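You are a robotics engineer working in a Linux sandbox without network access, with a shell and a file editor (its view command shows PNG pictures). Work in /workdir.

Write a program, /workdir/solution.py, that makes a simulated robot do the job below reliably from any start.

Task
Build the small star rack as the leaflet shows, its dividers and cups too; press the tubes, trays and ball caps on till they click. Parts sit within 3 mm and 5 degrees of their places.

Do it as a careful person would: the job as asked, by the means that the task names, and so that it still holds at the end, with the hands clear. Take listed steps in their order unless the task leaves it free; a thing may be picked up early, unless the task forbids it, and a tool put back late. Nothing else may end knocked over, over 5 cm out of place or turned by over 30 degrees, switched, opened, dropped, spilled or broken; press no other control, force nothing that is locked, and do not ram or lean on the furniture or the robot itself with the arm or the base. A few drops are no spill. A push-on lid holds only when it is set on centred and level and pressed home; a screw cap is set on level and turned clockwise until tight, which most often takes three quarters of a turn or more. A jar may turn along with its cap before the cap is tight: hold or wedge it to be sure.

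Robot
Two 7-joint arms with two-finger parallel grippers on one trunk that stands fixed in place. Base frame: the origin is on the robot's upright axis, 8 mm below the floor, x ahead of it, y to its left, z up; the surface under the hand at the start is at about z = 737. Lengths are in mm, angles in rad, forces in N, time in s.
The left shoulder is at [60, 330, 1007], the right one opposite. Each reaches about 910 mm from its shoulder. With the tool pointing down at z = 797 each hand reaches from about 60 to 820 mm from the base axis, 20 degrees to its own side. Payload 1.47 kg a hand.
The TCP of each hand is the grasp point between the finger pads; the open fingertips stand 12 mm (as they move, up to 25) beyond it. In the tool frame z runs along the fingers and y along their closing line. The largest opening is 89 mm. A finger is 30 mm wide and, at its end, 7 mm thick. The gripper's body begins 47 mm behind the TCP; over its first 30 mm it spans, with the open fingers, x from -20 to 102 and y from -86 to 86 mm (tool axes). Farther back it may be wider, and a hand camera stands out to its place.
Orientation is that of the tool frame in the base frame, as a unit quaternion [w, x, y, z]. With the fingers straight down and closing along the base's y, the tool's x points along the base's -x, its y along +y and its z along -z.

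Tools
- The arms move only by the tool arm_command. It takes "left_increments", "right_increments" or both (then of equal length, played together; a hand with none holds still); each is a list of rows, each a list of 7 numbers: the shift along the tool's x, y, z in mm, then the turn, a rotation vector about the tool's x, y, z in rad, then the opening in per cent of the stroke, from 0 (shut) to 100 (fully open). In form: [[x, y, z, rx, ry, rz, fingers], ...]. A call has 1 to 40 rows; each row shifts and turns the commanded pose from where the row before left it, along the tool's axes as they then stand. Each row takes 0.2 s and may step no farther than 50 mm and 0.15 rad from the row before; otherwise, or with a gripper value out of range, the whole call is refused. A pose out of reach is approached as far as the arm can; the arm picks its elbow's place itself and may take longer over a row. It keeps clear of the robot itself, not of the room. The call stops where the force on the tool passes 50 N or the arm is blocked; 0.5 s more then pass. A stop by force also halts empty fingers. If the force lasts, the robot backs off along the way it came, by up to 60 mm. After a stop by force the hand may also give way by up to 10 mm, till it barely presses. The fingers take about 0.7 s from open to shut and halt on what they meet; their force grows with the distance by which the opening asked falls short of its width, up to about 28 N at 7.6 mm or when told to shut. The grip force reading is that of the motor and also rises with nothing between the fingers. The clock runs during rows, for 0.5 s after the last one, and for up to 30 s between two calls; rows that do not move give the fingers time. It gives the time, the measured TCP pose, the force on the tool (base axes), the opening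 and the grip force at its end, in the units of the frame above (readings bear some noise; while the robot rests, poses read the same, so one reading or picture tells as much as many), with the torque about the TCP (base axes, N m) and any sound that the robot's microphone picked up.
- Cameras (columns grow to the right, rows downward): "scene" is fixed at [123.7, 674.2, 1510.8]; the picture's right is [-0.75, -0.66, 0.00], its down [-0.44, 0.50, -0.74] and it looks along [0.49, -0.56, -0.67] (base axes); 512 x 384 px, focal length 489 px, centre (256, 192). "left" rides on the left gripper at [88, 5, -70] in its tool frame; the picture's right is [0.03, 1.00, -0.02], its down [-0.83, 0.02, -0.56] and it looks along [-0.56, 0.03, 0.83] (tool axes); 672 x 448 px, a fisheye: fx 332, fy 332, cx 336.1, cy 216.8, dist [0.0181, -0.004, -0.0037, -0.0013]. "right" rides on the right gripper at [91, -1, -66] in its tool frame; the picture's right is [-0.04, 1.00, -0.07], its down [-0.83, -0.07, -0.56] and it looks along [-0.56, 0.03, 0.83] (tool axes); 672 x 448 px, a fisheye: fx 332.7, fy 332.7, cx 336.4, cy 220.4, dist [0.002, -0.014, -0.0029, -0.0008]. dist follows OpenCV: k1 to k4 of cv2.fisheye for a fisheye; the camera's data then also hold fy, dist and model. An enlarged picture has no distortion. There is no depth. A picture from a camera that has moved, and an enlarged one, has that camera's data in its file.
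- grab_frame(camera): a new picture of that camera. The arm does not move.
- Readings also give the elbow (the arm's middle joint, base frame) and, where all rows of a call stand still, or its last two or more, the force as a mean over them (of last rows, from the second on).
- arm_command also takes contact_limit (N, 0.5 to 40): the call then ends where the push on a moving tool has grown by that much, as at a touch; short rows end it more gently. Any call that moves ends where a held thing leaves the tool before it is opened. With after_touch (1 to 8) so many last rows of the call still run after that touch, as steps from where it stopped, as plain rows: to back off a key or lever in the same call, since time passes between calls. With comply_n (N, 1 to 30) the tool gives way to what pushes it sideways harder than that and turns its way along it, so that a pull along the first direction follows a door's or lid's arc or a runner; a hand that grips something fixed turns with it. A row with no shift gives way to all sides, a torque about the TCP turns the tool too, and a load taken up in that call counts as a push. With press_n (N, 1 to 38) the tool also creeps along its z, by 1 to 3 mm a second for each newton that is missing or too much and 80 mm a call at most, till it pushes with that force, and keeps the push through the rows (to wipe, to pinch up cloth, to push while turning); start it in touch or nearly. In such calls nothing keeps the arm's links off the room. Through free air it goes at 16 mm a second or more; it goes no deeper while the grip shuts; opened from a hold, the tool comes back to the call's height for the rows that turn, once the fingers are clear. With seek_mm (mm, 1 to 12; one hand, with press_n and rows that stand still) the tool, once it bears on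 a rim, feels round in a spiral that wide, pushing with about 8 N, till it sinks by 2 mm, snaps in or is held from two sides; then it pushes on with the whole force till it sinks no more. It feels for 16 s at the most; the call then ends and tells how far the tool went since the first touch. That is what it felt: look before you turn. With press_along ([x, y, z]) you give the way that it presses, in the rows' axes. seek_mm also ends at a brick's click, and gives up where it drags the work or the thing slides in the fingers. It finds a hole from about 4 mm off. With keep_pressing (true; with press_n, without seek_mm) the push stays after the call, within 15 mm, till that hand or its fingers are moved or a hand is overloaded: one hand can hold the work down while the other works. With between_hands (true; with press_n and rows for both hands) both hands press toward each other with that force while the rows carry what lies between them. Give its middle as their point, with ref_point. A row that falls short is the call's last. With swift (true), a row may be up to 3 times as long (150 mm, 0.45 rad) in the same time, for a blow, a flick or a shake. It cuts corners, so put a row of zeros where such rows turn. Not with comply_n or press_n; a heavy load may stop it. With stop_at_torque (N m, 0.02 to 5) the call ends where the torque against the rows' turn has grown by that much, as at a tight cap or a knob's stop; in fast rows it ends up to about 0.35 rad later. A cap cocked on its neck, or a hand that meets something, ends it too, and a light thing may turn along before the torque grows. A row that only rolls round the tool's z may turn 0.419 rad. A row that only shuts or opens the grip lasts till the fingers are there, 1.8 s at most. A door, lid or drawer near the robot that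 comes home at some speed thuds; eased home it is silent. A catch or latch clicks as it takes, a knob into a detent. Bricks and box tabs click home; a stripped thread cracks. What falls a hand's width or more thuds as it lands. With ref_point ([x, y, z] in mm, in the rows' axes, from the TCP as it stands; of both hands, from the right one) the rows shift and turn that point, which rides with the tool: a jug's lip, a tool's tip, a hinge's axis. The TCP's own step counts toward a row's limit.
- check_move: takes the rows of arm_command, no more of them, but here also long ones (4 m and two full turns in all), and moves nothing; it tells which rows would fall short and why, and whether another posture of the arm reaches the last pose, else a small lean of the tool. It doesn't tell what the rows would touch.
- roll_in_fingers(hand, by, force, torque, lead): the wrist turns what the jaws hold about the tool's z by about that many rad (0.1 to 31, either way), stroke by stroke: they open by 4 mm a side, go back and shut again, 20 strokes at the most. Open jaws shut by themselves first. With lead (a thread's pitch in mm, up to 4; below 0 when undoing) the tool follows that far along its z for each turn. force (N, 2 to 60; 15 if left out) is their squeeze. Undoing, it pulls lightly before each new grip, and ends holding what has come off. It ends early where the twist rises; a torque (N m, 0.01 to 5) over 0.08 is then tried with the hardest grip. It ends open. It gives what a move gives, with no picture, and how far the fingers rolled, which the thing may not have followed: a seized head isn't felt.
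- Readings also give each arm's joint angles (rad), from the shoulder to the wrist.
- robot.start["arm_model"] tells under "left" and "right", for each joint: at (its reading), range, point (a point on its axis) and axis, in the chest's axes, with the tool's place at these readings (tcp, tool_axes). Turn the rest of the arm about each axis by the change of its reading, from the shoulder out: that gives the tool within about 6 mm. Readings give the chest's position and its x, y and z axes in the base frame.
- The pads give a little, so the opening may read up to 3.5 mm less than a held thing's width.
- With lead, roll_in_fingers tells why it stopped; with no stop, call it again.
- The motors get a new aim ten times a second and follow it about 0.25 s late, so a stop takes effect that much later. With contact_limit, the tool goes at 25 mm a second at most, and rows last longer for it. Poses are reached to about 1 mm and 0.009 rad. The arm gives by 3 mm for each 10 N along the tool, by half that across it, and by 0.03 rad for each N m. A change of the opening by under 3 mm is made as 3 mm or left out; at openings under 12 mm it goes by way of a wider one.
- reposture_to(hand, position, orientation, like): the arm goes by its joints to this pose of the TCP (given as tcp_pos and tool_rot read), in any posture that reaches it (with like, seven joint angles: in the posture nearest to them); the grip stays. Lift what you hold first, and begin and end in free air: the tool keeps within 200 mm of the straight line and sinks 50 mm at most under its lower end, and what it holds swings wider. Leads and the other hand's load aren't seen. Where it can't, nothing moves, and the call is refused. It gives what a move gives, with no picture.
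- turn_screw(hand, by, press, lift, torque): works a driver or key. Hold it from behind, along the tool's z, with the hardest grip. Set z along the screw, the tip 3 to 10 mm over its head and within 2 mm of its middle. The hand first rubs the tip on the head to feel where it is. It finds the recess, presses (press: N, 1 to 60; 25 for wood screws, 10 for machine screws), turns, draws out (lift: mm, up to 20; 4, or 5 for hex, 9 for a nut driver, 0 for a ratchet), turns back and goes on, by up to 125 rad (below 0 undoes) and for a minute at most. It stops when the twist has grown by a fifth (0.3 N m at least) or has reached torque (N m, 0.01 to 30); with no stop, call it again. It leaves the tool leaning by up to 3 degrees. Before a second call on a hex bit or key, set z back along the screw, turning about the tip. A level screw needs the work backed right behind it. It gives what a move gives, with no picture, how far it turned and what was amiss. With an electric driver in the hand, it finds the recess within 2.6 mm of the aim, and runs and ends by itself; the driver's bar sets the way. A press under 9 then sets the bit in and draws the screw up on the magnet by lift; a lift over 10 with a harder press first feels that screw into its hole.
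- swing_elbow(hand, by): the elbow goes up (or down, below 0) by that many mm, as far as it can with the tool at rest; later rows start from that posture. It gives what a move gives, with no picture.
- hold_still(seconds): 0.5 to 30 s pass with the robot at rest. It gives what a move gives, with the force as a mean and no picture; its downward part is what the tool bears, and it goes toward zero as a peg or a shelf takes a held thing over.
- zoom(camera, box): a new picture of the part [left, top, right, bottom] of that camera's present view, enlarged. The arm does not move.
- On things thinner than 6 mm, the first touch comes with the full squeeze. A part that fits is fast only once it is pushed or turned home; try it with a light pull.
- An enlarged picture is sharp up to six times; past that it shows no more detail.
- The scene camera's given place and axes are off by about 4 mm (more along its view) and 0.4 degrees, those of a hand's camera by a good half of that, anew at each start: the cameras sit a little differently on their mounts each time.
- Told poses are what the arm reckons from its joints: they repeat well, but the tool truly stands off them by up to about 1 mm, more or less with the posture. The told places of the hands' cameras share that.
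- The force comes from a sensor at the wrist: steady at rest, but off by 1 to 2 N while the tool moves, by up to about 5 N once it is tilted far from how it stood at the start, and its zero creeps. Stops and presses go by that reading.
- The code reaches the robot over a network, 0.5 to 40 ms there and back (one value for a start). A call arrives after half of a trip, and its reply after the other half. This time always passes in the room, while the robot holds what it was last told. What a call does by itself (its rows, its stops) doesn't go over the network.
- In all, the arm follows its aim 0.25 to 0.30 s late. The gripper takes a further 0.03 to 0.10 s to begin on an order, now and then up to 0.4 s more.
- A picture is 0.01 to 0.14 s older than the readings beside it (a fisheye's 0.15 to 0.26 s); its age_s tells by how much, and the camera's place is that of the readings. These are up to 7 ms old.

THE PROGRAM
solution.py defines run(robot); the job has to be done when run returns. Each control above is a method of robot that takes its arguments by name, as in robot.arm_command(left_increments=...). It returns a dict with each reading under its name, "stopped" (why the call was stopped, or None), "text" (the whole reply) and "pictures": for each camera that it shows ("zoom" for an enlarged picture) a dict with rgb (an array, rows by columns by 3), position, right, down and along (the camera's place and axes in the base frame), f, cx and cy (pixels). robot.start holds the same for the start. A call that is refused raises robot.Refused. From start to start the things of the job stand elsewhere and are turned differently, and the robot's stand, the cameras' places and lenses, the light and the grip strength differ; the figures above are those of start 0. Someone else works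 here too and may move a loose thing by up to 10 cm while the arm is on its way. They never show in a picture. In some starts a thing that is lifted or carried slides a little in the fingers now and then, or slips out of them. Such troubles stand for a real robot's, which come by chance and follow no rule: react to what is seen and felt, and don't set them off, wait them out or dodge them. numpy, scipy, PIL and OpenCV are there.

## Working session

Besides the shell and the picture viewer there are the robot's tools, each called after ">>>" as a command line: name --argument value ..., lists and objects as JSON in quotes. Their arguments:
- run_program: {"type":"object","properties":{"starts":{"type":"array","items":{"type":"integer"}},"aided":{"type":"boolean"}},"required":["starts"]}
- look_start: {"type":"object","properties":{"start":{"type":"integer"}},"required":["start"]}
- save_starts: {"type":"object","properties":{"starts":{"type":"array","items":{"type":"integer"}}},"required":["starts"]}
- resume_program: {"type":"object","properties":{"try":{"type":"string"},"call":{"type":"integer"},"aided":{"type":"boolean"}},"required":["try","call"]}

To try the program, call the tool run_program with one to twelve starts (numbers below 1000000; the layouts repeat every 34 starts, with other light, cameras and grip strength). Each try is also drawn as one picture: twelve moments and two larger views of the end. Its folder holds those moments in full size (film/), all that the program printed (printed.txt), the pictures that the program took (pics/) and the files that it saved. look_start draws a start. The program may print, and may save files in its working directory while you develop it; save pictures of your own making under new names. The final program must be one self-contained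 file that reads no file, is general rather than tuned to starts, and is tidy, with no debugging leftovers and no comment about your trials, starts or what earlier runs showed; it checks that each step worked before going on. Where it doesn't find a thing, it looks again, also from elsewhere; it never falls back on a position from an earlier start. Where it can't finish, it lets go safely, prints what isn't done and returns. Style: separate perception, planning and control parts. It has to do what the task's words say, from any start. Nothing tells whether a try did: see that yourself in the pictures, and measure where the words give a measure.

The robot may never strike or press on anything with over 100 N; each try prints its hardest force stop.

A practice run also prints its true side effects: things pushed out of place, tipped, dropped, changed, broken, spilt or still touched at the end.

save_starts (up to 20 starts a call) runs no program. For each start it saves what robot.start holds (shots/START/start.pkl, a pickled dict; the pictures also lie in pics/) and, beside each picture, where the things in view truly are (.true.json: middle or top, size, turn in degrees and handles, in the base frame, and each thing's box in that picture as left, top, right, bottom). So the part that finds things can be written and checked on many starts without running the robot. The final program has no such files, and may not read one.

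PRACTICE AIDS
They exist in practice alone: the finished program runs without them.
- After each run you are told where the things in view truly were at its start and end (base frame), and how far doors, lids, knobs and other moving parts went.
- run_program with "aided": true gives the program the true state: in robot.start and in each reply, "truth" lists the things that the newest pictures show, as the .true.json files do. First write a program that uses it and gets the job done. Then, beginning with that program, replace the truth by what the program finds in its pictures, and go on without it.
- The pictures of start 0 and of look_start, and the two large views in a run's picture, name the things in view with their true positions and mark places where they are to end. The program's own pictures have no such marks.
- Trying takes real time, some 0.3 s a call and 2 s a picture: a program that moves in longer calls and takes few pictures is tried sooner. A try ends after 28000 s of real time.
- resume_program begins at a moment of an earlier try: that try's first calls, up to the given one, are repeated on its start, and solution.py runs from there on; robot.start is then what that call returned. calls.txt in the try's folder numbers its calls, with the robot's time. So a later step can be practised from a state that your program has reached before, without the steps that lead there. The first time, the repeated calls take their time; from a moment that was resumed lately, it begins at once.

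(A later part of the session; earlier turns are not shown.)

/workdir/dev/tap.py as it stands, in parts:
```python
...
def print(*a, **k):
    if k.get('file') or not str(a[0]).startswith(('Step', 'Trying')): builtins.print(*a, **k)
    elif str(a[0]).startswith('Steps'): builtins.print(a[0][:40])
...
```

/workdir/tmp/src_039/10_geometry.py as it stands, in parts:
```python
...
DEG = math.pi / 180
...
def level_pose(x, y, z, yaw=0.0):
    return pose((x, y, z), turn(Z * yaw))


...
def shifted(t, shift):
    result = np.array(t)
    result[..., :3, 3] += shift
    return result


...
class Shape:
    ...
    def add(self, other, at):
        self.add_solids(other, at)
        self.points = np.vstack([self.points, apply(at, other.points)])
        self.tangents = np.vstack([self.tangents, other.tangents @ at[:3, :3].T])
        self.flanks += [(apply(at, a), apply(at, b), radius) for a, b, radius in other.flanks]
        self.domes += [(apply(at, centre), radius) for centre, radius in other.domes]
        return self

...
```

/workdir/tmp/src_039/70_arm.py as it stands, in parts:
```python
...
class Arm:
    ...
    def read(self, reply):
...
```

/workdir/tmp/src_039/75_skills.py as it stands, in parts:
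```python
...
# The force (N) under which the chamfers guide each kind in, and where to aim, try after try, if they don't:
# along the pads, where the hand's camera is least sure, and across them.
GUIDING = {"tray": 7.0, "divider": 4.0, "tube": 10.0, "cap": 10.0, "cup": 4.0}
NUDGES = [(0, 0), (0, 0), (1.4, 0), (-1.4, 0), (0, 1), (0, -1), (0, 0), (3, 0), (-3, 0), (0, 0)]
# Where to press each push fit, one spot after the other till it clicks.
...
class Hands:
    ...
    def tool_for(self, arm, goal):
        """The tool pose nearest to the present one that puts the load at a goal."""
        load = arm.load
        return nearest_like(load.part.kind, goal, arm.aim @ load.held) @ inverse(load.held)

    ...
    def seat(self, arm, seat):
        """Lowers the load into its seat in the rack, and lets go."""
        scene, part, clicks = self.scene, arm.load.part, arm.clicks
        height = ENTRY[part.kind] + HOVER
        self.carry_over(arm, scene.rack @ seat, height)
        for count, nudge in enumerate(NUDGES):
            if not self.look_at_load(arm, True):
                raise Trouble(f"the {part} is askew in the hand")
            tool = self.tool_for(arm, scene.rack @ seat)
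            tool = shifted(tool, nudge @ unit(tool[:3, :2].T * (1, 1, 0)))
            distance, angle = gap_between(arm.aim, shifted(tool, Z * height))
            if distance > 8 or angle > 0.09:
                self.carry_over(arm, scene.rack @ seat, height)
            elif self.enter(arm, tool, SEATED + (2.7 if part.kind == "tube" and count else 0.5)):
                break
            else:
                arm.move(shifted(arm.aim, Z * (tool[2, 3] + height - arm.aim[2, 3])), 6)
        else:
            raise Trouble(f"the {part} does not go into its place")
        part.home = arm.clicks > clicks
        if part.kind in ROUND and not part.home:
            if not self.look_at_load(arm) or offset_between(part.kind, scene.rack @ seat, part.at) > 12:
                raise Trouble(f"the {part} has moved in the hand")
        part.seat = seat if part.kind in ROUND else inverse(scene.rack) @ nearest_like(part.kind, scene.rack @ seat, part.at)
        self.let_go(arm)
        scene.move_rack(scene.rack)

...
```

```bash
cd /workdir && cat src/70_arm.py
```

```text
# ======================================================================================
# CONTROL: one arm with its hand and camera
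# ======================================================================================

class Arm:
    """at is the tool's measured pose, aim the commanded one; an arm is busy while it is out of its rest pose."""

    def __init__(self, robot, side):
        self.robot, self.side = robot, side
        self.chain = Chain(robot.start, side)
        self.load, self.busy, self.clicks, self.failures = None, True, 0, []
        self.read(robot.start)
        self.aim, self.asked = self.at, STROKE
        self.lens = View(robot.start["pictures"][side])
        self.told_mount = inverse(self.at) @ self.lens.told
        self.mount = calibrate_mount(self.lens, self.told_mount, self.opening)

    @property
    def rest(self):
        """The pose, well to the side, from which the camera watches the middle of the board."""
        side = np.sign(self.chain.shoulder[1])
        return pose((560, 480 * side, 1115), tool_axes((0, -0.5 * side, -1), -side * math.pi / 2))

    @property
    def wound(self):
        """Whether the upper arm has twisted far from the posture that the planner reckons with."""
        return abs(self.joints[2]) > 1.5

    def read(self, reply):
        w, x, y, z = reply[self.side + "_tool_rot"]
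        self.at = pose(reply[self.side + "_tcp_pos"], Rotation.from_quat([x, y, z, w]).as_matrix())
        self.opening = reply[self.side + "_opening"]
        self.force = np.array(reply[self.side + "_wrist_force"])
        self.joints = np.array(reply[self.side + "_joint angles"])
        self.elbow = np.array(reply[self.side + "_elbow"])
        self.stopped = reply["stopped"]
        self.listen(reply)

    def listen(self, reply):
        heard = str(reply.get("heard", ""))
        self.clicks += heard.count("snap") + heard.count("click")
        return reply

    def failure(self, goal, reason):
        """A Trouble with a goal, which later plans will shun."""
        self.failures.append(goal)
        return Trouble(f"the {self.side} arm {reason}")

    def rows(self, poses):
        moves = [inverse(a) @ b for a, b in zip([self.aim] + poses, poses)]
        return [[float(value) for value in (*move[:3, 3], *turn_of(move), 100 * self.asked / STROKE)] for move in moves]

    def command(self, poses, **options):
        """Plays poses, one to a row, and tells whether all of them were played."""
        for first in range(0, len(poses), 40):
            batch = poses[first:first + 40]
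            self.read(self.robot.arm_command(**{self.side + "_increments": self.rows(batch)}, **options))
            if self.stopped:
                way = unit(batch[-1][:3, 3] - self.aim[:3, 3])
                on_line = shifted(self.aim, way * (way @ (self.at[:3, 3] - self.aim[:3, 3])))
                self.aim = on_line if "row's line" in self.stopped else self.at
                if self.load and "left the tool" in self.stopped:
                    raise Slipped(self)
                return False
            self.aim = batch[-1]
        return True

    def line_to(self, goal, step):
        distance, angle = gap_between(self.aim, goal)
        count = max(math.ceil(max(distance, 300 * angle) / step - 1e-3), 1)
        return [between(self.aim, goal, (k + 1) / count) for k in range(count)]

    def can_follow(self, poses):
        rows = self.rows(poses[::-1 - len(poses) // 41][::-1])
        return "every row is in reach" in self.robot.check_move(**{self.side + "_increments": rows})["text"]

    def follow(self, poses):
        """Plays poses through free air, and makes sure that the hand ends at the last one."""
        goal = poses[-1]
        for _ in range(3):
            if not self.command(poses + [goal]) and "left the tool" not in self.stopped:
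                raise self.failure(goal, "was stopped on its way")
            if gap_between(self.at, self.aim)[0] > 1.5:
                self.command([self.aim] * 2)
            distance, angle = gap_between(self.at, goal)
            if distance < 2.5 and angle < 0.025:
                self.aim = between(self.aim, self.at, 0.35)
                return
            self.aim = self.at
            if distance > 40:
                break
            poses = self.line_to(goal, 8)
        raise self.failure(goal, "fell short")

    def move(self, goal, step=10.0):
        self.follow(self.line_to(goal, step))

    def settle(self, goal):
        """Comes down to just over a goal in small steps, making up for what the arm misses to the side."""
        for height in (6.0, 3.5, 2.0, 1.0, 0.4, 0.0, 0.0):
            self.command(self.line_to(shifted(goal, Z * height), 5))
            self.aim = between(self.aim, self.at, 0.7)
            if height <= 2 and length((self.at - goal)[:2, 3]) < 0.35:
                break

    def feel(self, goal, force, step=5.0):
        """Goes straight toward a goal till the push grows by a force; tells how many mm are left."""
        self.command(self.line_to(goal, step) + [goal], contact_limit=force)
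        return float(length(goal[:3, 3] - self.at[:3, 3])) if self.stopped else 0.0

    def bear_down(self, forces, idle):
        """From a touch, pushes straight down with each force in turn till there is a click, and eases off again.

        The aim makes up for the way that the arm gives, so that the fingers drag nothing aside."""
        touch, clicks = self.at, self.clicks
        for force in forces:
            give = self.chain.give(self.joints, force * Z + idle - self.force)
            give += 0.7 * np.r_[(self.at - touch)[:2, 3], 0, turn_of(self.at @ inverse(touch))]
            aim = pose(self.aim[:3, 3] - give[:3], turn(-give[3:]) @ self.aim[:3, :3])
            if not self.command(self.line_to(aim, 2.5) + [aim]) or self.clicks > clicks or gap_between(self.at, touch)[0] > 14:
                break
        self.command(self.line_to(touch, 6))

    def wipe(self, move, force):
        """From a touch, goes sideways while it pushes down with a force."""
        self.command([self.aim] * 3 + self.line_to(shifted(self.aim, move), 4), press_n=force, press_along=(-self.aim[2, :3]).tolist())
        self.aim = self.at

    def set_opening(self, width):
        self.asked = width
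        self.command([self.aim])

    def unwind(self):
        """Takes the planner's posture again; the hand has to be in free air."""
        x, y, z, w = Rotation.from_matrix(self.at[:3, :3]).as_quat()
        try:
            self.read(self.robot.reposture_to(hand=self.side, position=self.at[:3, 3].tolist(), orientation=[w, x, y, z],
                                              like=self.chain.solve(self.at[None])[0][0].tolist()))
        except self.robot.Refused:
            return
        self.aim = self.at

    def look(self, target=None, radius=60.0):
        """A picture of the hand's camera, enlarged around a target if one is given."""
        picture = None
        if target is not None:
            self.lens.camera = self.at @ self.mount
            middle, half = self.lens.project(target), max(radius * self.lens.scale(target), 40)
            box = np.clip([middle - half, middle + half], 0, self.lens.size)
            if (box[1] - box[0]).min() > half:
                picture = self.listen(self.robot.zoom(camera=self.side, box=[int(value) for value in box.ravel()]))["pictures"]["zoom"]
        if picture is None:
            picture = self.listen(self.robot.grab_frame(camera=self.side))["pictures"][self.side]
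        view = View(picture, inverse(self.told_mount) @ self.mount)
        view.tool = view.told @ inverse(self.told_mount)
        view.hand.add_solids(hand_shape(self.opening), view.tool)
        return view.mask([])


class Slipped(Trouble):
    """An arm no longer holds its load."""

    def __init__(self, arm):
        super().__init__(f"the {arm.load.part} is not in the {arm.side} hand")
        self.part, self.where = arm.load.part, apply(arm.at @ arm.load.held, PROBES[arm.load.part.kind].mean(0))
        arm.load = None
```

```bash
cd /workdir && (./st 25; ./st 31; ./st 34; ./st 38; ./st 39) > tmp/all_st.txt; python - <<'E'
import re,collections
c=collections.defaultdict(collections.Counter); ex=collections.defaultdict(list)
for l in open('/workdir/tmp/all_st.txt'):
    for w in l.split()[1:]:
        m=re.match(r'(\d+\w\w):(.*)',w)
        if not m: continue
        s=re.findall(r's(!?\d+|\.)',re.sub(r'\{.*','',m[2]))
        if s: c[m[1]][len(s)]+=1
        if len(s)>1 and m[1][-2:]!='tu': ex[m[1]].append(','.join(s))
for k in sorted(c,key=lambda k:int(k[:-2])): print(k,sorted(c[k].items()),ex[k])
E
```

```text
2di [(1, 76), (2, 1)] ['30,1']
3tu [(1, 137), (2, 11), (3, 2), (4, 1), (8, 1)] []
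4tr [(1, 37)] []
5di [(1, 34), (2, 1), (4, 1)] ['31,32,31,1', '30,.']
6tu [(1, 117), (2, 11), (3, 2), (4, 6), (5, 4), (6, 1)] []
7tr [(1, 33), (2, 2)] ['12,.', '9,.']
8di [(1, 33), (7, 1), (9, 1)] ['14,32,33,29,29,14,32,33,14', '28,31,31,32,31,30,.']
9ca [(1, 122), (2, 6), (3, 1), (4, 1), (7, 1), (9, 1)] ['7,.', '.,.', '9,10,9,9,9,9,.', '9,9,9,10,9,9,9,10,9', '.,.', '10,10,.', '8,.', '8,.', '7,7,7,.', '7,.']
10cu [(1, 59)] []
```

```bash
cd /workdir && for r in 039_start48 039_start49 039_start41 038_start47 039_start37; do awk -v r=$r '/ SEAT/{b=""; n=0} {b=b"\n"$0} /feel . 10.0/{n++} / FINISH/{if(n>3 && b ~ /held tube/) print "## " r b; n=0}' runs/$r/log.txt | grep -E "##|go . [0-9][0-9] |feel|held|rack" | awk '/##/{k=0} /held|rack/{k++; if(k>4) next} {print}' | cut -c14-125; done
```

```text
8
  rack f82 True s0.81 moved [ 0.7 -1.6  0.3] r[-0.4  0.2 -0.1] tilt 0.22
  held tube f83 s0.81 n350 moved [-0.3  0.   0.2] r[-0.3 -0.1  0. ]
  feel r 10.0 left 10.9 off [ 0.1  0.6 10.8] r[-0.2 -0.2 -0. ] F [ 0.  -0.3  0.1]
  rack f84 True s0.83 moved [0.2 0.5 0.3] r[ 0.1 -0.1  0.1] tilt 0.28
  held tube f85 s0.79 n348 moved [-2.  -0.   1.9] r[-0.2  1.3  0. ]
  feel r 10.0 left 9.9 off [0.4 0.2 9.9] r[0.1 0.2 0.1] F [ 0.  -0.6  0.1]
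  feel r 10.0 left 11.5 off [ 0.5  0.  11.5] r[ 0.1 -0.2  0.2] F [ 0.1 -0.3  0.3]
  feel r 10.0 left 9.0 off [0.5 0.  9. ] r[-0.  0. -0.] F [-0.6 -0.5  0.2]
  feel r 10.0 left 0.0 off [ 0.  -0.   0.5] r[-0.2 -0.2  0.2] F [-0.3 -1.1 -0.1]
9
  rack f60 True s0.88 moved [ 0.8 -0.1  0.3] r[ 0.1 -0.2  0.1] tilt 0.13
  held tube f61 s0.87 n334 moved [ 0.2 -0.1 -0.1] r[-0.1 -0.   0. ]
  feel r 10.0 left 10.7 off [ 0.2  0.2 10.7] r[0.  0.  0.1] F [ 0.1 -0.3 -0.2]
  rack f62 True s0.88 moved [-0.  -0.3 -0.1] r[-0.   0.1  0. ] tilt 0.07
  held tube f63 s0.84 n334 moved [-0.   0.  -0.1] r[-0.6 -0.2 -0. ]
  feel r 10.0 left 10.4 off [-0.2  0.1 10.3] r[ 0.3 -0.2  0. ] F [-0.2 -0.2 -0.3]
  feel r 10.0 left 12.5 off [ 0.1 -0.4 12.5] r[-0.1  0.2  0. ] F [-0.4  0.2 -0.3]
  feel r 10.0 left 10.2 off [ 0.5 -0.8 10.1] r[ 0.3 -0.   0. ] F [-0.3 -0.6 -0.5]
  feel r 10.0 left 0.0 off [0.1 0.4 2.3] r[ 0. -0.  0.] F [-0.5 -0.8  3. ]
1
  rack f103 True s0.87 moved [0.4 0.4 1.3] r[0.3 0.  0.1] tilt 0.19
  held tube f104 s0.76 n323 moved [ 0.3 -0.1 -0.3] r[-0.1 -0.1 -0. ]
  feel r 10.0 left 8.8 off [ 0.2 -0.2  8.8] r[-0.1 -0.2 -0.1] F [-0.4 -0.4  0.2]
  rack f105 True s0.85 moved [ 0.2 -0.  -0.8] r[ 0.   0.1 -0.2] tilt 0.23
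  held tube f106 s0.78 n322 moved [-0.1  0.1  0.1] r[ 0.2 -0.1  0. ]
  feel r 10.0 left 9.8 off [0.8 0.5 9.7] r[ 0.1 -0.2 -0.1] F [ 0.1  0.1 -0.1]
  feel r 10.0 left 10.6 off [ 0.6  0.4 10.6] r[-0.2 -0.3  0.3] F [0.4 0.4 0.4]
  feel r 10.0 left 10.5 off [ 0.4 -0.2 10.5] r[ 0.2 -0.4 -0.5] F [-0.4 -1.   0.5]
  feel r 10.0 left 0.0 off [0.4 0.7 1.6] r[ 0.2 -0.1  0.1] F [-0.6 -0.4  3.2]
7
  go r 11 [489.1 -97.  984.2] tilt 0 spin 149 err [-0.5 -0.1 -0.3] r[-0.1 -0.1 -0. ] q3 0.5
  rack f58 True s0.90 moved [0.6 0.7 0.7] r[0.1 0.  0.3] tilt 0.16
  held tube f59 s0.88 n308 moved [ 0.7  0.1 -2.4] r[-0.5 -1.1 -0. ]
  feel r 10.0 left 11.5 off [ 0.5  0.4 11.4] r[ 0.  -0.3 -0. ] F [-0.1  0.1  0.5]
  rack f60 True s0.90 moved [0.1 0.3 0. ] r[-0.  -0.   0.1] tilt 0.16
  held tube f61 s0.89 n312 moved [ 0.1 -0.  -0.1] r[-0.4 -0.5 -0. ]
  feel r 10.0 left 11.0 off [ 0.8 -0.2 11. ] r[-0.4  0.1 -0. ] F [-0.1  0.2  0.4]
  feel r 10.0 left 11.7 off [ 0.1 -0.1 11.7] r[ 0.1 -0.1  0. ] F [0.  0.1 0.4]
  feel r 10.0 left 0.0 off [0.4 0.1 2.8] r[ 0.3 -0.4  0.1] F [-0.8 -0.3  4.1]
7
  go r 17 [478.3  79.4 986.4] tilt 0 spin 149 err [0.4 0.3 0.8] r[ 0.2  0.1 -0.4] q3 0.5
  rack f76 True s0.88 moved [-0.3  1.1  0.1] r[ 0.3  0.2 -0.1] tilt 0.17
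  held tube f77 s0.92 n336 moved [ 0.4  0.  -0.4] r[-0.  -0.2 -0. ]
  feel r 10.0 left 10.0 off [0.1 1.1 9.9] r[-0.2  0.1  0.2] F [-0.1  0.2  0.3]
  rack f78 True s0.89 moved [ 0.   0.  -0.7] r[-0.1 -0.  -0. ] tilt 0.15
  held tube f79 s0.87 n336 moved [ 0.1 -0.  -0.1] r[-0.4 -0.4 -0. ]
  feel r 10.0 left 11.2 off [-0.1  0.8 11.2] r[ 0.2  0.1 -0.1] F [0.1 0.3 0.3]
  feel r 10.0 left 10.8 off [-0.   0.9 10.8] r[0.3 0.1 0. ] F [0.  0.2 0.3]
  feel r 10.0 left 11.0 off [ 0.5  0.3 11. ] r[-0.2  0.3 -0.1] F [-0.1 -0.1  1. ]
  feel r 10.0 left 0.0 off [0.3 0.3 2. ] r[ 0.2 -0.   0. ] F [-0.5 -0.5  3.5]
7
  go l 11 [481.1  74.6 983.4] tilt 0 spin -149 err [-0.9 -0.6 -0.2] r[0.1 0.  0.1] q3 0.4
  rack f82 True s0.81 moved [-0.5 -0.7 -1.8] r[-0.  -0.1  0.1] tilt 0.19
  held tube f83 s0.81 n340 moved [ 0.4 -0.  -0.5] r[-0.1 -0.1  0. ]
  feel l 10.0 left 11.4 off [ 0.3 -0.3 11.4] r[ 0.1 -0.1  0.3] F [0.1 0.2 0. ]
  rack f84 True s0.82 moved [-0.2  0.2  1.1] r[ 0.1  0.1 -0. ] tilt 0.06
  held tube f85 s0.78 n339 moved [-0.   0.  -0.4] r[-0.1 -0.2 -0. ]
  feel l 10.0 left 10.7 off [ 0.6  0.1 10.7] r[-0.2 -0.1  0.4] F [-0.1  0.2 -0.2]
  feel l 10.0 left 10.9 off [-0.3 -0.3 10.9] r[-0.2 -0.2  0.3] F [-0.4  0.4 -0.2]
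  feel l 10.0 left 0.0 off [-0.2 -0.4  1.8] r[-0.1  0.2  0.1] F [-0.4  0.5  3.3]
```

```bash
cd /workdir && for s in 41 46; do echo "## $s"; grep -n -B7 -A12 "pink tray does not lie" runs/039_start$s/log.txt | grep -vE " go | opening" | cut -c1-190; grep -m1 " find " runs/039_start$s/log.txt | cut -c1-150; done
```

```text
## 41
22-  77.2 #33    refit pink tray f2 False s0.17 [ 553.7 -227.9  742.7] tilt 0 moved [0. 0. 0.] r[0. 0. 0.]
23-  77.2 #33  STUDY
28-  95.7 #45 tumbled f3 pink [ 594.3 -185.6  752.3] pink tray [ 591. -180.  780.] t0 s0.57
29:  95.7 #45 RECOVER the pink tray does not lie as it seemed to
30-  95.7 #45 == STEP 1 pink tray cpu 43
31-  95.7 #45  SEARCH
32-  95.7 #45  SEARCH
33-  95.7 #45 site [ 542.3 -121.1  743.6] r[-0.   0.  83.2] from [ 590.6 -179.5  743.6] r[ -0.    0.  162.4] board [ 522.7 -159.   743.6] r[-0.   0.  -6.8]
34-  95.7 #45  pick? pink tray [ 591. -180.  780.] right grasp 10 w3 lean 0 slant 0.00 cost 0.3
36- 106.6 #48    refit pink tray f4 True s0.85 [ 590.9 -179.9  743.2] tilt 0 moved [ 0.3 -0.4 -0.4] r[-0.1 -0.1  0.2]
37- 106.6 #48  pick? pink tray [ 591. -180.  780.] right grasp 10 w3 lean 0 slant 0.00 cost 0.1
39- 111.1 #50    feel r 5.0 left 0.0 off [ 0.2 -0.  -0.5] r[ 0.1  0.2 -0.2] F [ 0.3 -0.1  0.1]
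41- 113.4 #52    feel r 5 left 0.0 off [ 0.1 -0.2 -0.8] r[ 0.1 -0.1 -0.1] F [ 0.  -0.2 -1.4]
  44.0 #30 find f1 pink tray [ 554. -228.  779.] t0; yellow tray [632.  73. 779.] t0; orange tray [ 618. -446.  779.] t0; purple cup [ 363. -420.  769
## 46
27-  87.6 #41  STUDY
33- 109.1 #56 tumbled f4 pink [516.8  52.6 746.8] pink tray [515.  23. 776.] t0 s0.80
34: 109.1 #56 RECOVER the pink tray does not lie as it seemed to
35- 109.1 #56 == STEP 1 pink tray cpu 35
36- 109.1 #56  SEARCH
37- 109.1 #56  SEARCH
38- 109.1 #56 site [514.2   6.1 739.8] r[-0.   0.  90.3] from [514.9  22.8 739.8] r[  -0.    -0.  -119.1] board [484.2   5.9 739.8] r[-0.   0.   0.3]
39- 109.1 #56  pick? pink tray [515.  23. 776.] left grasp 3 w3 lean 0 slant 0.00 cost 0.3
41- 120.0 #59    refit pink tray f5 True s0.94 [514.7  22.8 740.8] tilt 0 moved [-0.1  0.   1. ] r[-0.1  0.1 -0. ]
42- 120.0 #59  pick? pink tray [515.  23. 777.] left grasp 3 w3 lean 0 slant 0.00 cost 0.0
44- 124.8 #61    feel l 5.0 left 0.0 off [ 0.1 -0.9  0.1] r[0.2 0.1 0.2] F [-0.1  0.1  0. ]
46- 127.0 #63    feel l 5 left 0.0 off [ 0.3 -0.6  0.3] r[-0.1 -0.   0.3] F [-0.2  0.1 -1.1]
  40.5 #28 find f1 pink tray [570.  30. 776.] t0; yellow tray [ 587. -202.  776.] t0; orange tray [575. 284. 776.] t0; purple cup [364. 296. 765.] t0;
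```

```bash
cd /workdir && for s in 37 41 46 48 50 51; do echo "## $s"; grep -B7 "is not in the" runs/039_start$s/log.txt | grep -E "pick\?|STOP|RECOVER|opening|held|HEARD|SEAT|feel" | cut -c1-135; done
```

```text
## 37
 743.7 #569  pick? white cap [510. 144. 738.] left grasp 12 w21 lean 41 slant -0.00 cost 2.4
 750.0 #571    feel l 5.0 left 0.0 off [-0.   0.1  0.2] r[-0.4 -0.   0.3] F [ 0.1  0.  -0.2]
 750.9 #572    opening 0 -> 20.0 F [ 0.  -0.1 -0.2]
 752.3 #573    feel l 5 left 0.0 off [-0.1 -0.4  0.4] r[-0.4 -0.   0.3] F [ 0.   0.1 -0.3]
 754.7 #574    STOP stopped in row 9 (left hand): the held thing left the tool; the commanded pose is now the measured one
 754.7 #574 RECOVER the white cap is not in the left hand
 930.5 #685    feel r 5.0 left 0.0 off [-0.5  0.4  0.1] r[0.  0.2 0.2] F [-0.7  0.  -0.5]
 931.4 #686    opening 0 -> 20.0 F [-0.7 -0.1 -0.5]
 932.8 #687    feel r 5 left 0.0 off [-0.4  0.3 -0.2] r[0.  0.2 0.2] F [-0.8  0.  -1. ]
 935.4 #690    held cap f132 s0.93 n210 moved [-1.8 -0.   0.7] r[ 0.2 -0.   0.2]
 938.8 #692    HEARD thud
 938.8 #692    STOP stopped in row 9 (right hand): the held thing left the tool; the commanded pose is now the measured one
 938.8 #692 RECOVER the white cap is not in the right hand
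 981.4 #710    feel l 5.0 left 0.0 off [-0.5 -0.   1.4] r[ 0.1 -0.2  0.1] F [-0.1  0.1  0. ]
 982.3 #711    opening 0 -> 20.0 F [-0.1  0.2  0.1]
 983.7 #712    feel l 5 left 0.0 off [-0.7 -0.2  1.2] r[ 0.  -0.3  0.1] F [ 0.   0.2 -0.3]
 986.0 #715    held cap f137 s0.62 n240 moved [-0.1  0.2  1.7] r[17.3 -0.1  1. ]
 991.0 #717    STOP stopped in row 12 (left hand): the held thing left the tool; the commanded pose is now the measured one
 991.0 #717 RECOVER the white cap is not in the left hand
## 41
 250.6 #159  pick? white tube [ 460. -334.  798.] right grasp 2 w16 lean 0 slant -0.00 cost 0.0
 254.2 #161    feel r 5.0 left 0.0 off [ 0.3 -0.9  0.4] r[-0.  -0.  -0.2] F [ 0.2 -0.1 -0.1]
 255.3 #162    opening 0 -> 16.0 F [ 0.3 -0.2 -0.3]
 256.6 #163    feel r 5 left 0.0 off [-0.1 -0.7  0.1] r[-0.  -0.  -0.2] F [ 0.  -0.1 -0.4]
 258.2 #164    STOP stopped in row 6 (right hand): the held thing left the tool; the commanded pose is now the measured one
 258.2 #164 RECOVER the white tube is not in the right hand
 543.9 #409    opening 0 -> 2.7 F [-0.3  0.1 -0.1]
 545.2 #410    feel r 5 left 0.0 off [-0.6  0.   0.5] r[-0.   0.1 -0. ] F [-0.1 -0.4 -0.5]
 547.6 #412    held divider f78 s0.92 n220 moved [-0.5 -0.1  0.4] r[ 0.2 -0.3  0.2]
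 547.6 #412  SEAT
 549.6 #414    HEARD thud
 549.6 #414    STOP stopped in row 7 (right hand): the held thing left the tool; the commanded pose is now the measured one
 549.6 #414 RECOVER the purple divider is not in the right hand
## 46
 185.1 #109  pick? purple divider [399.  81. 759.] left grasp 3 w3 lean 0 slant 0.00 cost 1.2
 189.9 #111    feel l 5.0 left 0.0 off [-0.4  0.5  0.4] r[-0.1  0.2 -0.1] F [-0.2 -0.1  0.2]
 190.9 #112    opening 0 -> 3.2 F [0.9 0.1 0.1]
 192.2 #113    feel l 5 left 0.0 off [-0.2  0.5  0.4] r[-0.1  0.2 -0.1] F [-0.1  0.  -0.3]
 193.7 #114    STOP stopped in row 6 (left hand): the held thing left the tool; the commanded pose is now the measured one
 193.7 #114 RECOVER the purple divider is not in the left hand
 900.3 #676  pick? white cap [ 296. -169.  747.] right grasp 16 w26 lean 26 slant 0.15 cost 7.2
 906.9 #679    feel r 5.0 left 0.0 off [ 0.  -0.2  0.2] r[-0.  -0.   0.1] F [ 0.3  0.1 -1. ]
 908.5 #680    feel r 5.0 left 0.0 off [-0.2  0.3  0.6] r[-0.  -0.1 -0. ] F [ 0.8 -0.1  0.5]
 909.6 #681    opening 0 -> 19.5 F [-0.4  0.2  1.4]
 910.6 #682    opening 35.48131212160007 -> 35.5 F [-0.5 -0.6  1.5]
 910.6 #682 RECOVER the white cap is not in the right hand
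## 48
 442.0 #314  pick? purple divider [293. 101. 753.] left grasp 2 w3 lean 15 slant 0.00 cost 0.3
 446.8 #316    feel l 5.0 left 0.0 off [-0.5 -0.5 -0.4] r[0.1 0.1 0.1] F [0.1 0.3 0. ]
 447.7 #317    opening 0 -> 2.9 F [0.1 0.2 0. ]
 449.1 #318    feel l 5 left 0.0 off [-0.5 -0.5 -1. ] r[0.1 0.1 0.1] F [ 0.2  0.2 -0.4]
 451.3 #319    STOP stopped in row 9 (left hand): the held thing left the tool; the commanded pose is now the measured one
 451.3 #319 RECOVER the purple divider is not in the left hand
 704.0 #540  pick? orange tray [ 636. -271.  766.] right grasp 10 w3 lean 3 slant -0.00 cost 0.0
 708.9 #542    feel r 5.0 left 0.0 off [-0.3 -0.2  0.1] r[0.1 0.  0.2] F [ 0.2 -0.5 -0.2]
 709.8 #543    opening 0 -> 2.9 F [ 0.5 -0.6  0. ]
 711.2 #544    feel r 5 left 0.0 off [-0.7 -0.3  0.2] r[-0.   0.1  0.2] F [-0.1 -0.4 -1.4]
 712.8 #545    STOP stopped in row 6 (right hand): the held thing left the tool; the commanded pose is now the measured one
 712.8 #545 RECOVER the orange tray is not in the right hand
1202.3 #863    opening 0 -> 2.9 F [-0.1 -0.7  0.2]
1203.6 #864    feel r 5 left 0.0 off [-0.  -0.  -0.1] r[ 0.  -0.1  0.4] F [ 0.  -0.4 -0.2]
1206.0 #866    held cup f155 s0.68 n257 moved [-0.9  0.4 -1.1] r[-0.2  0.1 -0.1]
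1206.0 #866  SEAT
1207.8 #868    HEARD thud
1207.8 #868    STOP stopped in row 6 (right hand): the held thing left the tool; the commanded pose is now the measured one
1207.8 #868 RECOVER the purple cup is not in the right hand
## 50
 533.5 #415    feel r 5.0 left 0.0 off [-0.5  0.5  0.7] r[ 0.4  0.1 -0.2] F [-0.2 -0.7  0.3]
 534.5 #416    opening 0 -> 16.0 F [-0.2 -0.6  0.3]
 535.9 #417    feel r 5 left 0.0 off [-0.3  0.7  0.8] r[ 0.4  0.1 -0.2] F [-0.4 -0.6  0.1]
 538.3 #420    held tube f85 s0.82 n353 moved [-2.7 -0.   2.7] r[-0.8  1.9  0.1]
 538.3 #420  SEAT
 539.8 #422    STOP stopped in row 4 (right hand): the held thing left the tool; the commanded pose is now the measured one
 539.8 #422 RECOVER the blue tube is not in the right hand
## 51
 820.8 #612  pick? white cap [ 353. -229.  747.] right grasp 0 w26 lean 7 slant -0.06 cost 4.1
 827.4 #614    feel r 5.0 left 0.0 off [-0.5 -0.3  0.8] r[-0.   0.1  0.1] F [-0.4 -0.5  1.4]
 828.3 #615    opening 0 -> 20.0 F [-0.6 -0.7  2.4]
 829.3 #616    opening 35.48131212160007 -> 35.7 F [ 0.  -0.6  1.3]
 829.3 #616 RECOVER the white cap is not in the right hand
 882.8 #638    feel r 5 left 0.0 off [-0.4  0.5  0.4] r[-0.1 -0.2  0.1] F [0.4 0.  0.1]
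 885.2 #641    held cap f118 s0.84 n160 moved [0.8 0.1 0.6] r[-1.8 -0.4 -0.2]
 895.8 #645    HEARD thud
 895.8 #645    STOP stopped in row 11 (right hand): the held thing left the tool; the commanded pose is now the measured one
 895.8 #645 RECOVER the white cap is not in the right hand
 982.6 #697  pick? white cap [ 357. -226.  747.] right grasp 0 w26 lean 7 slant 0.06 cost 4.2
 989.1 #699    feel r 5.0 left 0.0 off [-0.3 -0.   1.1] r[-0.3 -0.   0.2] F [-0.2 -0.3  1.4]
 990.3 #700    opening 0 -> 20.3 F [-0.1 -0.5  1.9]
 991.2 #701    opening 35.48131212160007 -> 35.7 F [-0.2 -0.5  1.2]
 991.2 #701 RECOVER the white cap is not in the right hand
```

```bash
cd /workdir && python - <<'E'
import sys; sys.path.insert(0,'dev'); from ed import *
sub(75,'''# along the pads, where the hand's camera is least sure, and across them.''','''# mm along the pads, where the hand's camera is least sure, mm across them, and degrees about the upright.''')
sub(75,'''NUDGES = [(0, 0), (0, 0), (1.4, 0), (-1.4, 0), (0, 1), (0, -1), (0, 0), (3, 0), (-3, 0), (0, 0)]''',
'''NUDGES = [(0, 0, 0), (0, 0, 0), (-1.4, 0, 0), (0, 1, 0), (0, -1, 0), (1.4, 0, 0), (0, 0, 0.7), (0, 0, -0.7),
          (-1.4, 1.6, 0), (-1.4, -1.6, 0), (1.4, 1.6, 0), (1.4, -1.6, 0), (-3, 0, 0), (3, 0, 0), (0, 0, 0)]''')
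sub(75,'''        for count, nudge in enumerate(NUDGES):''','''        for count, (*nudge, yaw) in enumerate(NUDGES):''')
sub(75,'''            tool = self.tool_for(arm, scene.rack @ seat)
            tool = shifted(tool, nudge''','''            tool = self.tool_for(arm, scene.rack @ seat @ level_pose(0, 0, 0, yaw * DEG))
            tool = shifted(tool, nudge''')
E
cat > dev/unused.py <<'E'
import ast,re,glob,collections
src=''.join(open(f).read() for f in sorted(glob.glob('/workdir/src/*.py')))
t=ast.parse(src)
loads=collections.Counter(n.id for n in ast.walk(t) if isinstance(n,ast.Name) and isinstance(n.ctx,ast.Load))
attrs=collections.Counter(n.attr for n in ast.walk(t) if isinstance(n,ast.Attribute) and isinstance(n.ctx,ast.Load))
import builtins
defined=set(dir(builtins))
for n in t.body:
    names=[n.name] if isinstance(n,(ast.FunctionDef,ast.ClassDef)) else [x.id for x in ast.walk(n) if isinstance(x,ast.Name) and isinstance(x.ctx,ast.Store)] if isinstance(n,ast.Assign) else [a.asname or a.name for a in n.names] if isinstance(n,(ast.Import,ast.ImportFrom)) else []
    for x in names:
        if x in defined and (isinstance(n,(ast.FunctionDef,ast.ClassDef)) or x.isupper()): print('redefined',x)
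        defined.add(x)
        if not loads[x]: print('unused global',x)
    if isinstance(n,ast.ClassDef):
        for m in n.body:
            if isinstance(m,ast.FunctionDef) and not m.name.startswith('__') and not attrs[m.name]: print('unused method',n.name,m.name)
for a in {n.attr for n in ast.walk(t) if isinstance(n,ast.Attribute) and isinstance(n.ctx,ast.Store)}:
    if not attrs[a]: print('unused attr',a)
def check(f,outer):
    st={x.id for x in ast.walk(f) if isinstance(x,ast.Name) and isinstance(x.ctx,ast.Store)}|{a.arg for x in ast.walk(f) if isinstance(x,ast.arguments) for a in x.args+[y for y in (x.vararg,x.kwarg) if y]}|{x.name for x in ast.walk(f) if isinstance(x,(ast.FunctionDef,ast.ExceptHandler)) and x is not f and x.name}
    ld={x.id for x in ast.walk(f) if isinstance(x,ast.Name) and isinstance(x.ctx,ast.Load)}
    for x in st-ld-{'_','self'}: print('unused local',f.name,x)
    for x in ld-st-defined: print('undefined',f.name,x)
    if 'self' in st-ld: print('no self',f.name)
for n in t.body:
    for f in [n] if isinstance(n,ast.FunctionDef) else [m for m in n.body if isinstance(m,ast.FunctionDef)] if isinstance(n,ast.ClassDef) else []: check(f,())
print('longest',max(map(len,src.splitlines())), 'over 130:',sum(len(l)>130 for l in src.splitlines()),'over 120:',sum(len(l)>120 for l in src.splitlines()))
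E
python dev/unused.py; grep -h -B0 "HEARD" runs/039_*/log.txt | awk '{$1="";$2="";print}' | sort | uniq -c; cat src/30_fitting.py
```

```text
unused global CUP_HEIGHT
unused global run
unused attr elbow
unused attr tier
unused local find_board score
unused local patches count
unused local rule_out odds
unused local usual_grasps arms
unused local usual_grasps terrain
no self hidden_share
no self grip
no self tool_for
no self enter
longest 146 over 130: 38 over 120: 110
    129  
    126   HEARD snap
      4   HEARD thud
# ======================================================================================
# PERCEPTION: pictures, and the fitting of a shape's edges to them
# ======================================================================================

class View:
    """One picture with its camera. The hand that took it, and other blockers, are shapes in the base frame."""

    def __init__(self, picture, correction=None):
        self.rgb = np.asarray(picture["rgb"])
        axes = np.stack([picture["right"], picture["down"], picture["along"]], 1)
        self.told = pose(picture["position"], Rotation.from_matrix(axes).as_matrix())
        self.camera = self.told if correction is None else self.told @ correction
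        self.focal = np.array([picture["f"], picture.get("fy", picture["f"])], float)
        self.centre = np.array([picture["cx"], picture["cy"]], float) - 0.5
        self.lens = np.array(picture["dist"], float) if picture.get("model") == "fisheye" else None
        self.size = np.array(self.rgb.shape[1::-1])
        self.tool, self.hand, self.blockers = None, Shape(), Shape()
        self.tones = cv2.GaussianBlur(np.sqrt(self.rgb.astype(np.float32) + 8), (0, 0), 0.7)
        self.cues = self._field = self._open = None

    @property
    def eye(self):
        return self.camera[:3, 3]

    def _stretch(self, angle):
        square = angle * angle
        return 1 + square * (self.lens[0] + square * (self.lens[1] + square * (self.lens[2] + square * self.lens[3])))

    def project(self, points):
        local = (points - self.eye) @ self.camera[:3, :3]
        if self.lens is None:
            return local[..., :2] / np.maximum(local[..., 2:], 1e-3) * self.focal + self.centre
        radius = np.maximum(length(local[..., :2]), 1e-9)
        angle = np.arctan2(radius, local[..., 2])
        scale = angle * self._stretch(np.minimum(angle, 1.2)) / radius
        return local[..., :2] * scale[..., None] * self.focal + self.centre

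    def rays(self, pixels):
        flat = (np.asarray(pixels, float) - self.centre) / self.focal
        depth = np.ones(flat.shape[:-1])
        if self.lens is not None:
            angle = radius = np.maximum(length(flat), 1e-9)
            for _ in range(4):
                angle = radius / self._stretch(angle)
            depth = radius / np.tan(angle)
        return unit(np.concatenate([flat, depth[..., None]], -1)) @ self.camera[:3, :3].T

    def holds(self, pixels, margin=2):
        inside = ((pixels >= margin) & (pixels <= self.size - 1 - margin)).all(-1)
        if self.lens is not None:
            inside &= length((pixels - self.centre) / self.focal) < 1.0
        return inside

    def mask(self, parts):
        """Makes the hand and these parts the blockers."""
        self.blockers = Shape().add_solids(self.hand, pose())
        for part in parts:
            self.blockers.add_solids(part.shape, part.at)
        return self

    def open_pixels(self):
        """1 where the picture shows the room and not the hand, else 0."""
        if self._open is None:
            pixels = grid(np.arange(2, self.size[1], 4), np.arange(2, self.size[0], 4))[:, ::-1]
            free = self.holds(pixels) & ~self.hand.hides(self.eye + 200 * self.rays(pixels), self.eye, 1.5)
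            free = cv2.erode(free.reshape(-1, (self.size[0] + 1) // 4).astype(np.float32), np.ones((3, 3)))
            self._open = cv2.resize(free, tuple(self.size))
        return self._open

    def scale(self, point):
        """Pixels per mm at a point."""
        return float(self.focal[0] / max(length(point - self.eye), 1.0))

    def slopes(self, points):
        """How the pixel of each point moves with the point: points by 2 by 3."""
        return np.stack([self.project(points + 0.05 * a) - self.project(points - 0.05 * a) for a in (X, Y, Z)], -1) * 10

    def field(self):
        """Edge direction at each pixel as a complex number of twice the angle, saturating at length 1."""
        if self._field is None:
            across, down = (cv2.Sobel(self.tones, cv2.CV_32F, 1 - k, k, scale=0.125) for k in (0, 1))
            xx, yy, xy = (across * across).sum(-1), (down * down).sum(-1), (across * down).sum(-1)
            self._field = np.stack([xx - yy, 2 * xy], -1) / (xx + yy + 0.25 ** 2)[..., None]
        return self._field


def sample(image, pixels, mode=cv2.INTER_LINEAR):
    """Image values at an array of pixels of any shape."""
    flat = np.ascontiguousarray(pixels, np.float32).reshape(-1, 2)
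    padded = np.zeros((len(flat) // 1024 + 1, 1024, 2), np.float32)
    padded.reshape(-1, 2)[:len(flat)] = flat
    values = cv2.remap(image, padded, None, mode, borderMode=cv2.BORDER_REPLICATE)
    return values.reshape(-1, *image.shape[2:])[:len(flat)].reshape(pixels.shape[:-1] + image.shape[2:])


def visible_edges(shape, at, view, most):
    """Up to so many edge points of a shape that a view shows, with their tangents, in the shape's frame."""
    eye = apply(inverse(at), view.eye)
    points, tangents = shape.outline(eye)
    facing = length(np.cross(unit(points - eye), tangents)) > 0.3
    chosen = np.flatnonzero(view.holds(view.project(apply(at, points)), 5) & facing)
    chosen = np.random.default_rng(0).permutation(chosen)[:2 * most]
    chosen = chosen[~shape.hides(points[chosen], eye)]
    chosen = chosen[~view.blockers.hides(apply(at, points[chosen]), view.eye, 1.0)][:most]
    return points[chosen], tangents[chosen]


def edge_geometry(view, points, tangents):
    """Pixels of edge points, their normals in the picture, and the points' slopes."""
    slopes = view.slopes(points)
    along = unit((slopes @ tangents[..., None])[..., 0])
    return view.project(points), along[:, ::-1] * (1, -1), slopes


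def find_edges(view, pixels, normals, reach):
    """Offset along each normal to the likeliest edge within reach (px), and how clear that edge is (0 to 1)."""
    offsets = np.arange(-math.ceil(2 * reach) - 2, math.ceil(2 * reach) + 3) * 0.5
    line = pixels[:, None] + offsets[:, None] * normals[:, None]
    aside = (normals[:, ::-1] * (1, -1))[:, None]
    profile = sum(sample(view.tones, line + k * aside, cv2.INTER_CUBIC) for k in (-1, 0, 1)) / 3
    strength = length(profile[:, 2:] - profile[:, :-2])
    before, middle, after = strength[:, :-2], strength[:, 1:-1], strength[:, 2:]
    offsets = offsets[2:-2]
    merit = np.sqrt(middle) * np.exp(-(offsets / reach) ** 2) * ((middle >= before) & (middle > after))
    rows, best = np.arange(len(pixels)), merit.argmax(1)
    before, middle, after = before[rows, best], middle[rows, best], after[rows, best]
    fine = 0.25 * (before - after) / np.minimum(before - 2 * middle + after, -1e-6)
    clear = middle ** 2 / (middle ** 2 + 0.25 ** 2) * (merit[rows, best] > 0)
    return offsets[best] + np.clip(fine, -0.25, 0.25), clear


class Freedom:
    """The ways a pose may be wrong: shifts along and turns about the axes of a frame, with their likely sizes."""

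    def __init__(self, frame, shifts, turns):
        self.frame = frame
        self.sizes = np.maximum(np.r_[shifts, np.multiply(turns, DEG)], 1e-6)

    def motion(self, change):
        return self.frame @ pose(change[:3], turn(change[3:])) @ inverse(self.frame)

    def slopes(self, points):
        """How points move with each of the six changes: points by 3 by 6."""
        axes = self.frame[:3, :3]
        turns = np.stack([np.cross(axis, points - self.frame[:3, 3]) for axis in axes.T], -1)
        return np.concatenate([np.broadcast_to(axes, turns.shape), turns], -1)


class Fit:
    """A fitted pose; support is the share of the visible edge points that lie on an edge of the pictures."""

    def __init__(self, at, support=0.0, count=0):
        self.at, self.support, self.count = at, support, count


def search_pose(shape, at, views, frame, shifts, turns, step=1.0):
    """The best of a grid of poses around a guess; shifts (mm) and turns (degrees) give the grid's reach."""
    freedom = Freedom(frame, shifts, turns)
    seen = [(view, *visible_edges(shape, at, view, 300)) for view in views]
    seen = [(view, apply(at, points), tangents @ at[:3, :3].T) for view, points, tangents in seen if len(points) > 5]
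    if not seen:
        return at
    levers = np.sqrt(np.mean(np.sum(freedom.slopes(np.vstack([s[1] for s in seen])) ** 2, 1), 0))
    reaches = np.r_[shifts, np.multiply(turns, DEG)]
    changes = grid(*[steps(reach, step / max(lever, 1e-3)) for reach, lever in zip(reaches, levers)])
    score = np.zeros(len(changes))
    for view, points, tangents in seen:
        pixels, normals, slopes = edge_geometry(view, points, tangents)
        moves = (slopes @ freedom.slopes(points)).reshape(-1, 6).astype(np.float32)
        field = cv2.GaussianBlur(view.field(), (0, 0), max(0.5, 0.45 * step * view.scale(points.mean(0))))
        wanted = np.stack([normals[:, 0] ** 2 - normals[:, 1] ** 2, 2 * normals[:, 0] * normals[:, 1]], -1).astype(np.float32)
        for first in range(0, len(changes), 4000):
            batch = changes[first:first + 4000].astype(np.float32)
            moved = (batch @ moves.T).reshape(len(batch), -1, 2) + pixels.astype(np.float32)
            score[first:first + 4000] += sample(field, moved).reshape(len(batch), -1) @ wanted.ravel()
    score *= 1 - 0.03 * np.sum((changes / freedom.sizes) ** 2, 1)
    return freedom.motion(changes[score.argmax()]) @ at


def edge_terms(view, points, tangents, reach):
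    """For edge points in the base frame: offsets (px) to the picture's edges, their weights, and their slopes."""
    pixels, normals, slopes = edge_geometry(view, points, tangents)
    reach = max(1.5, reach * view.scale(points.mean(0)))
    offsets, clear = find_edges(view, pixels, normals, reach)
    return offsets, clear / (1 + (offsets / (0.4 * reach)) ** 2), (normals[:, None] @ slopes)[:, 0]


def edge_support(shape, at, views, most=500, tolerance=0.35):
    """A Fit that tells how much of the shape's outline the views confirm at this pose, within a tolerance (mm)."""
    votes = []
    for view in views:
        points, tangents = visible_edges(shape, at, view, most)
        if len(points):
            points = apply(at, points)
            pixels, normals, _ = edge_geometry(view, points, tangents @ at[:3, :3].T)
            reach = max(1.0, tolerance * view.scale(points.mean(0)))
            offsets, clear = find_edges(view, pixels, normals, 1.5 * reach)
            votes += list(clear * (np.abs(offsets) < reach))
    return Fit(at, float(np.mean(votes)) if votes else 0.0, len(votes))


def refine_pose(shape, at, views, freedom, prior=None, reaches=(1.5, 1.0, 0.6, 0.4), most=700):
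    """Fits a shape's edges to the views, from a pose that is right to about the first reach (mm)."""
    prior = at if prior is None else prior
    offset = inverse(freedom.frame) @ at @ inverse(prior) @ freedom.frame
    change = np.r_[offset[:3, 3], turn_of(offset)]
    for reach in reaches:
        seen = [(view, *visible_edges(shape, at, view, most)) for view in views]
        for _ in range(2):
            normal = np.diag(freedom.sizes ** -2.0)
            pull = -normal @ change
            for view, points, tangents in seen:
                if len(points) > 3:
                    points = apply(at, points)
                    offsets, weights, slopes = edge_terms(view, points, tangents @ at[:3, :3].T, reach)
                    rows = (slopes[:, None] @ freedom.slopes(points))[:, 0]
                    normal = normal + rows.T @ (rows * weights[:, None])
                    pull = pull + rows.T @ (weights * offsets)
            change = change + np.linalg.solve(normal, pull)
            at = freedom.motion(change) @ prior
    return edge_support(shape, at, views)


def register(view, shape, at):
    """Shifts a view's camera so that its picture agrees with a shape at a known pose, and tells whether it does."""
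    frame = pose(at[:3, 3], view.camera[:3, :3])
    guess = search_pose(shape, at, [view], frame, (8, 8, 0), (0, 0, 0), 0.7)
    fit = refine_pose(shape, guess, [view], Freedom(frame, (4, 4, 0.5), (0, 0, 0)), at, (1.0, 0.6))
    view.camera = shifted(view.camera, at[:3, 3] - fit.at[:3, 3])
    return fit.support > 0.42 and fit.count > 50


def calibrate_mount(view, mount, opening):
    """The true pose of a hand's camera in the tool frame, from where its picture shows the fingers."""
    view.camera, fingers = mount, finger_shape(opening)
    found = search_pose(fingers, np.eye(4), [view], mount, (5, 5, 11), (0, 0, 0), 0.6)
    fit = refine_pose(fingers, found, [view], Freedom(mount, [2, 2, 4], [0.15] * 3), np.eye(4), (0.8, 0.6, 0.4))
    return inverse(fit.at) @ mount if fit.support > 0.5 else mount
```

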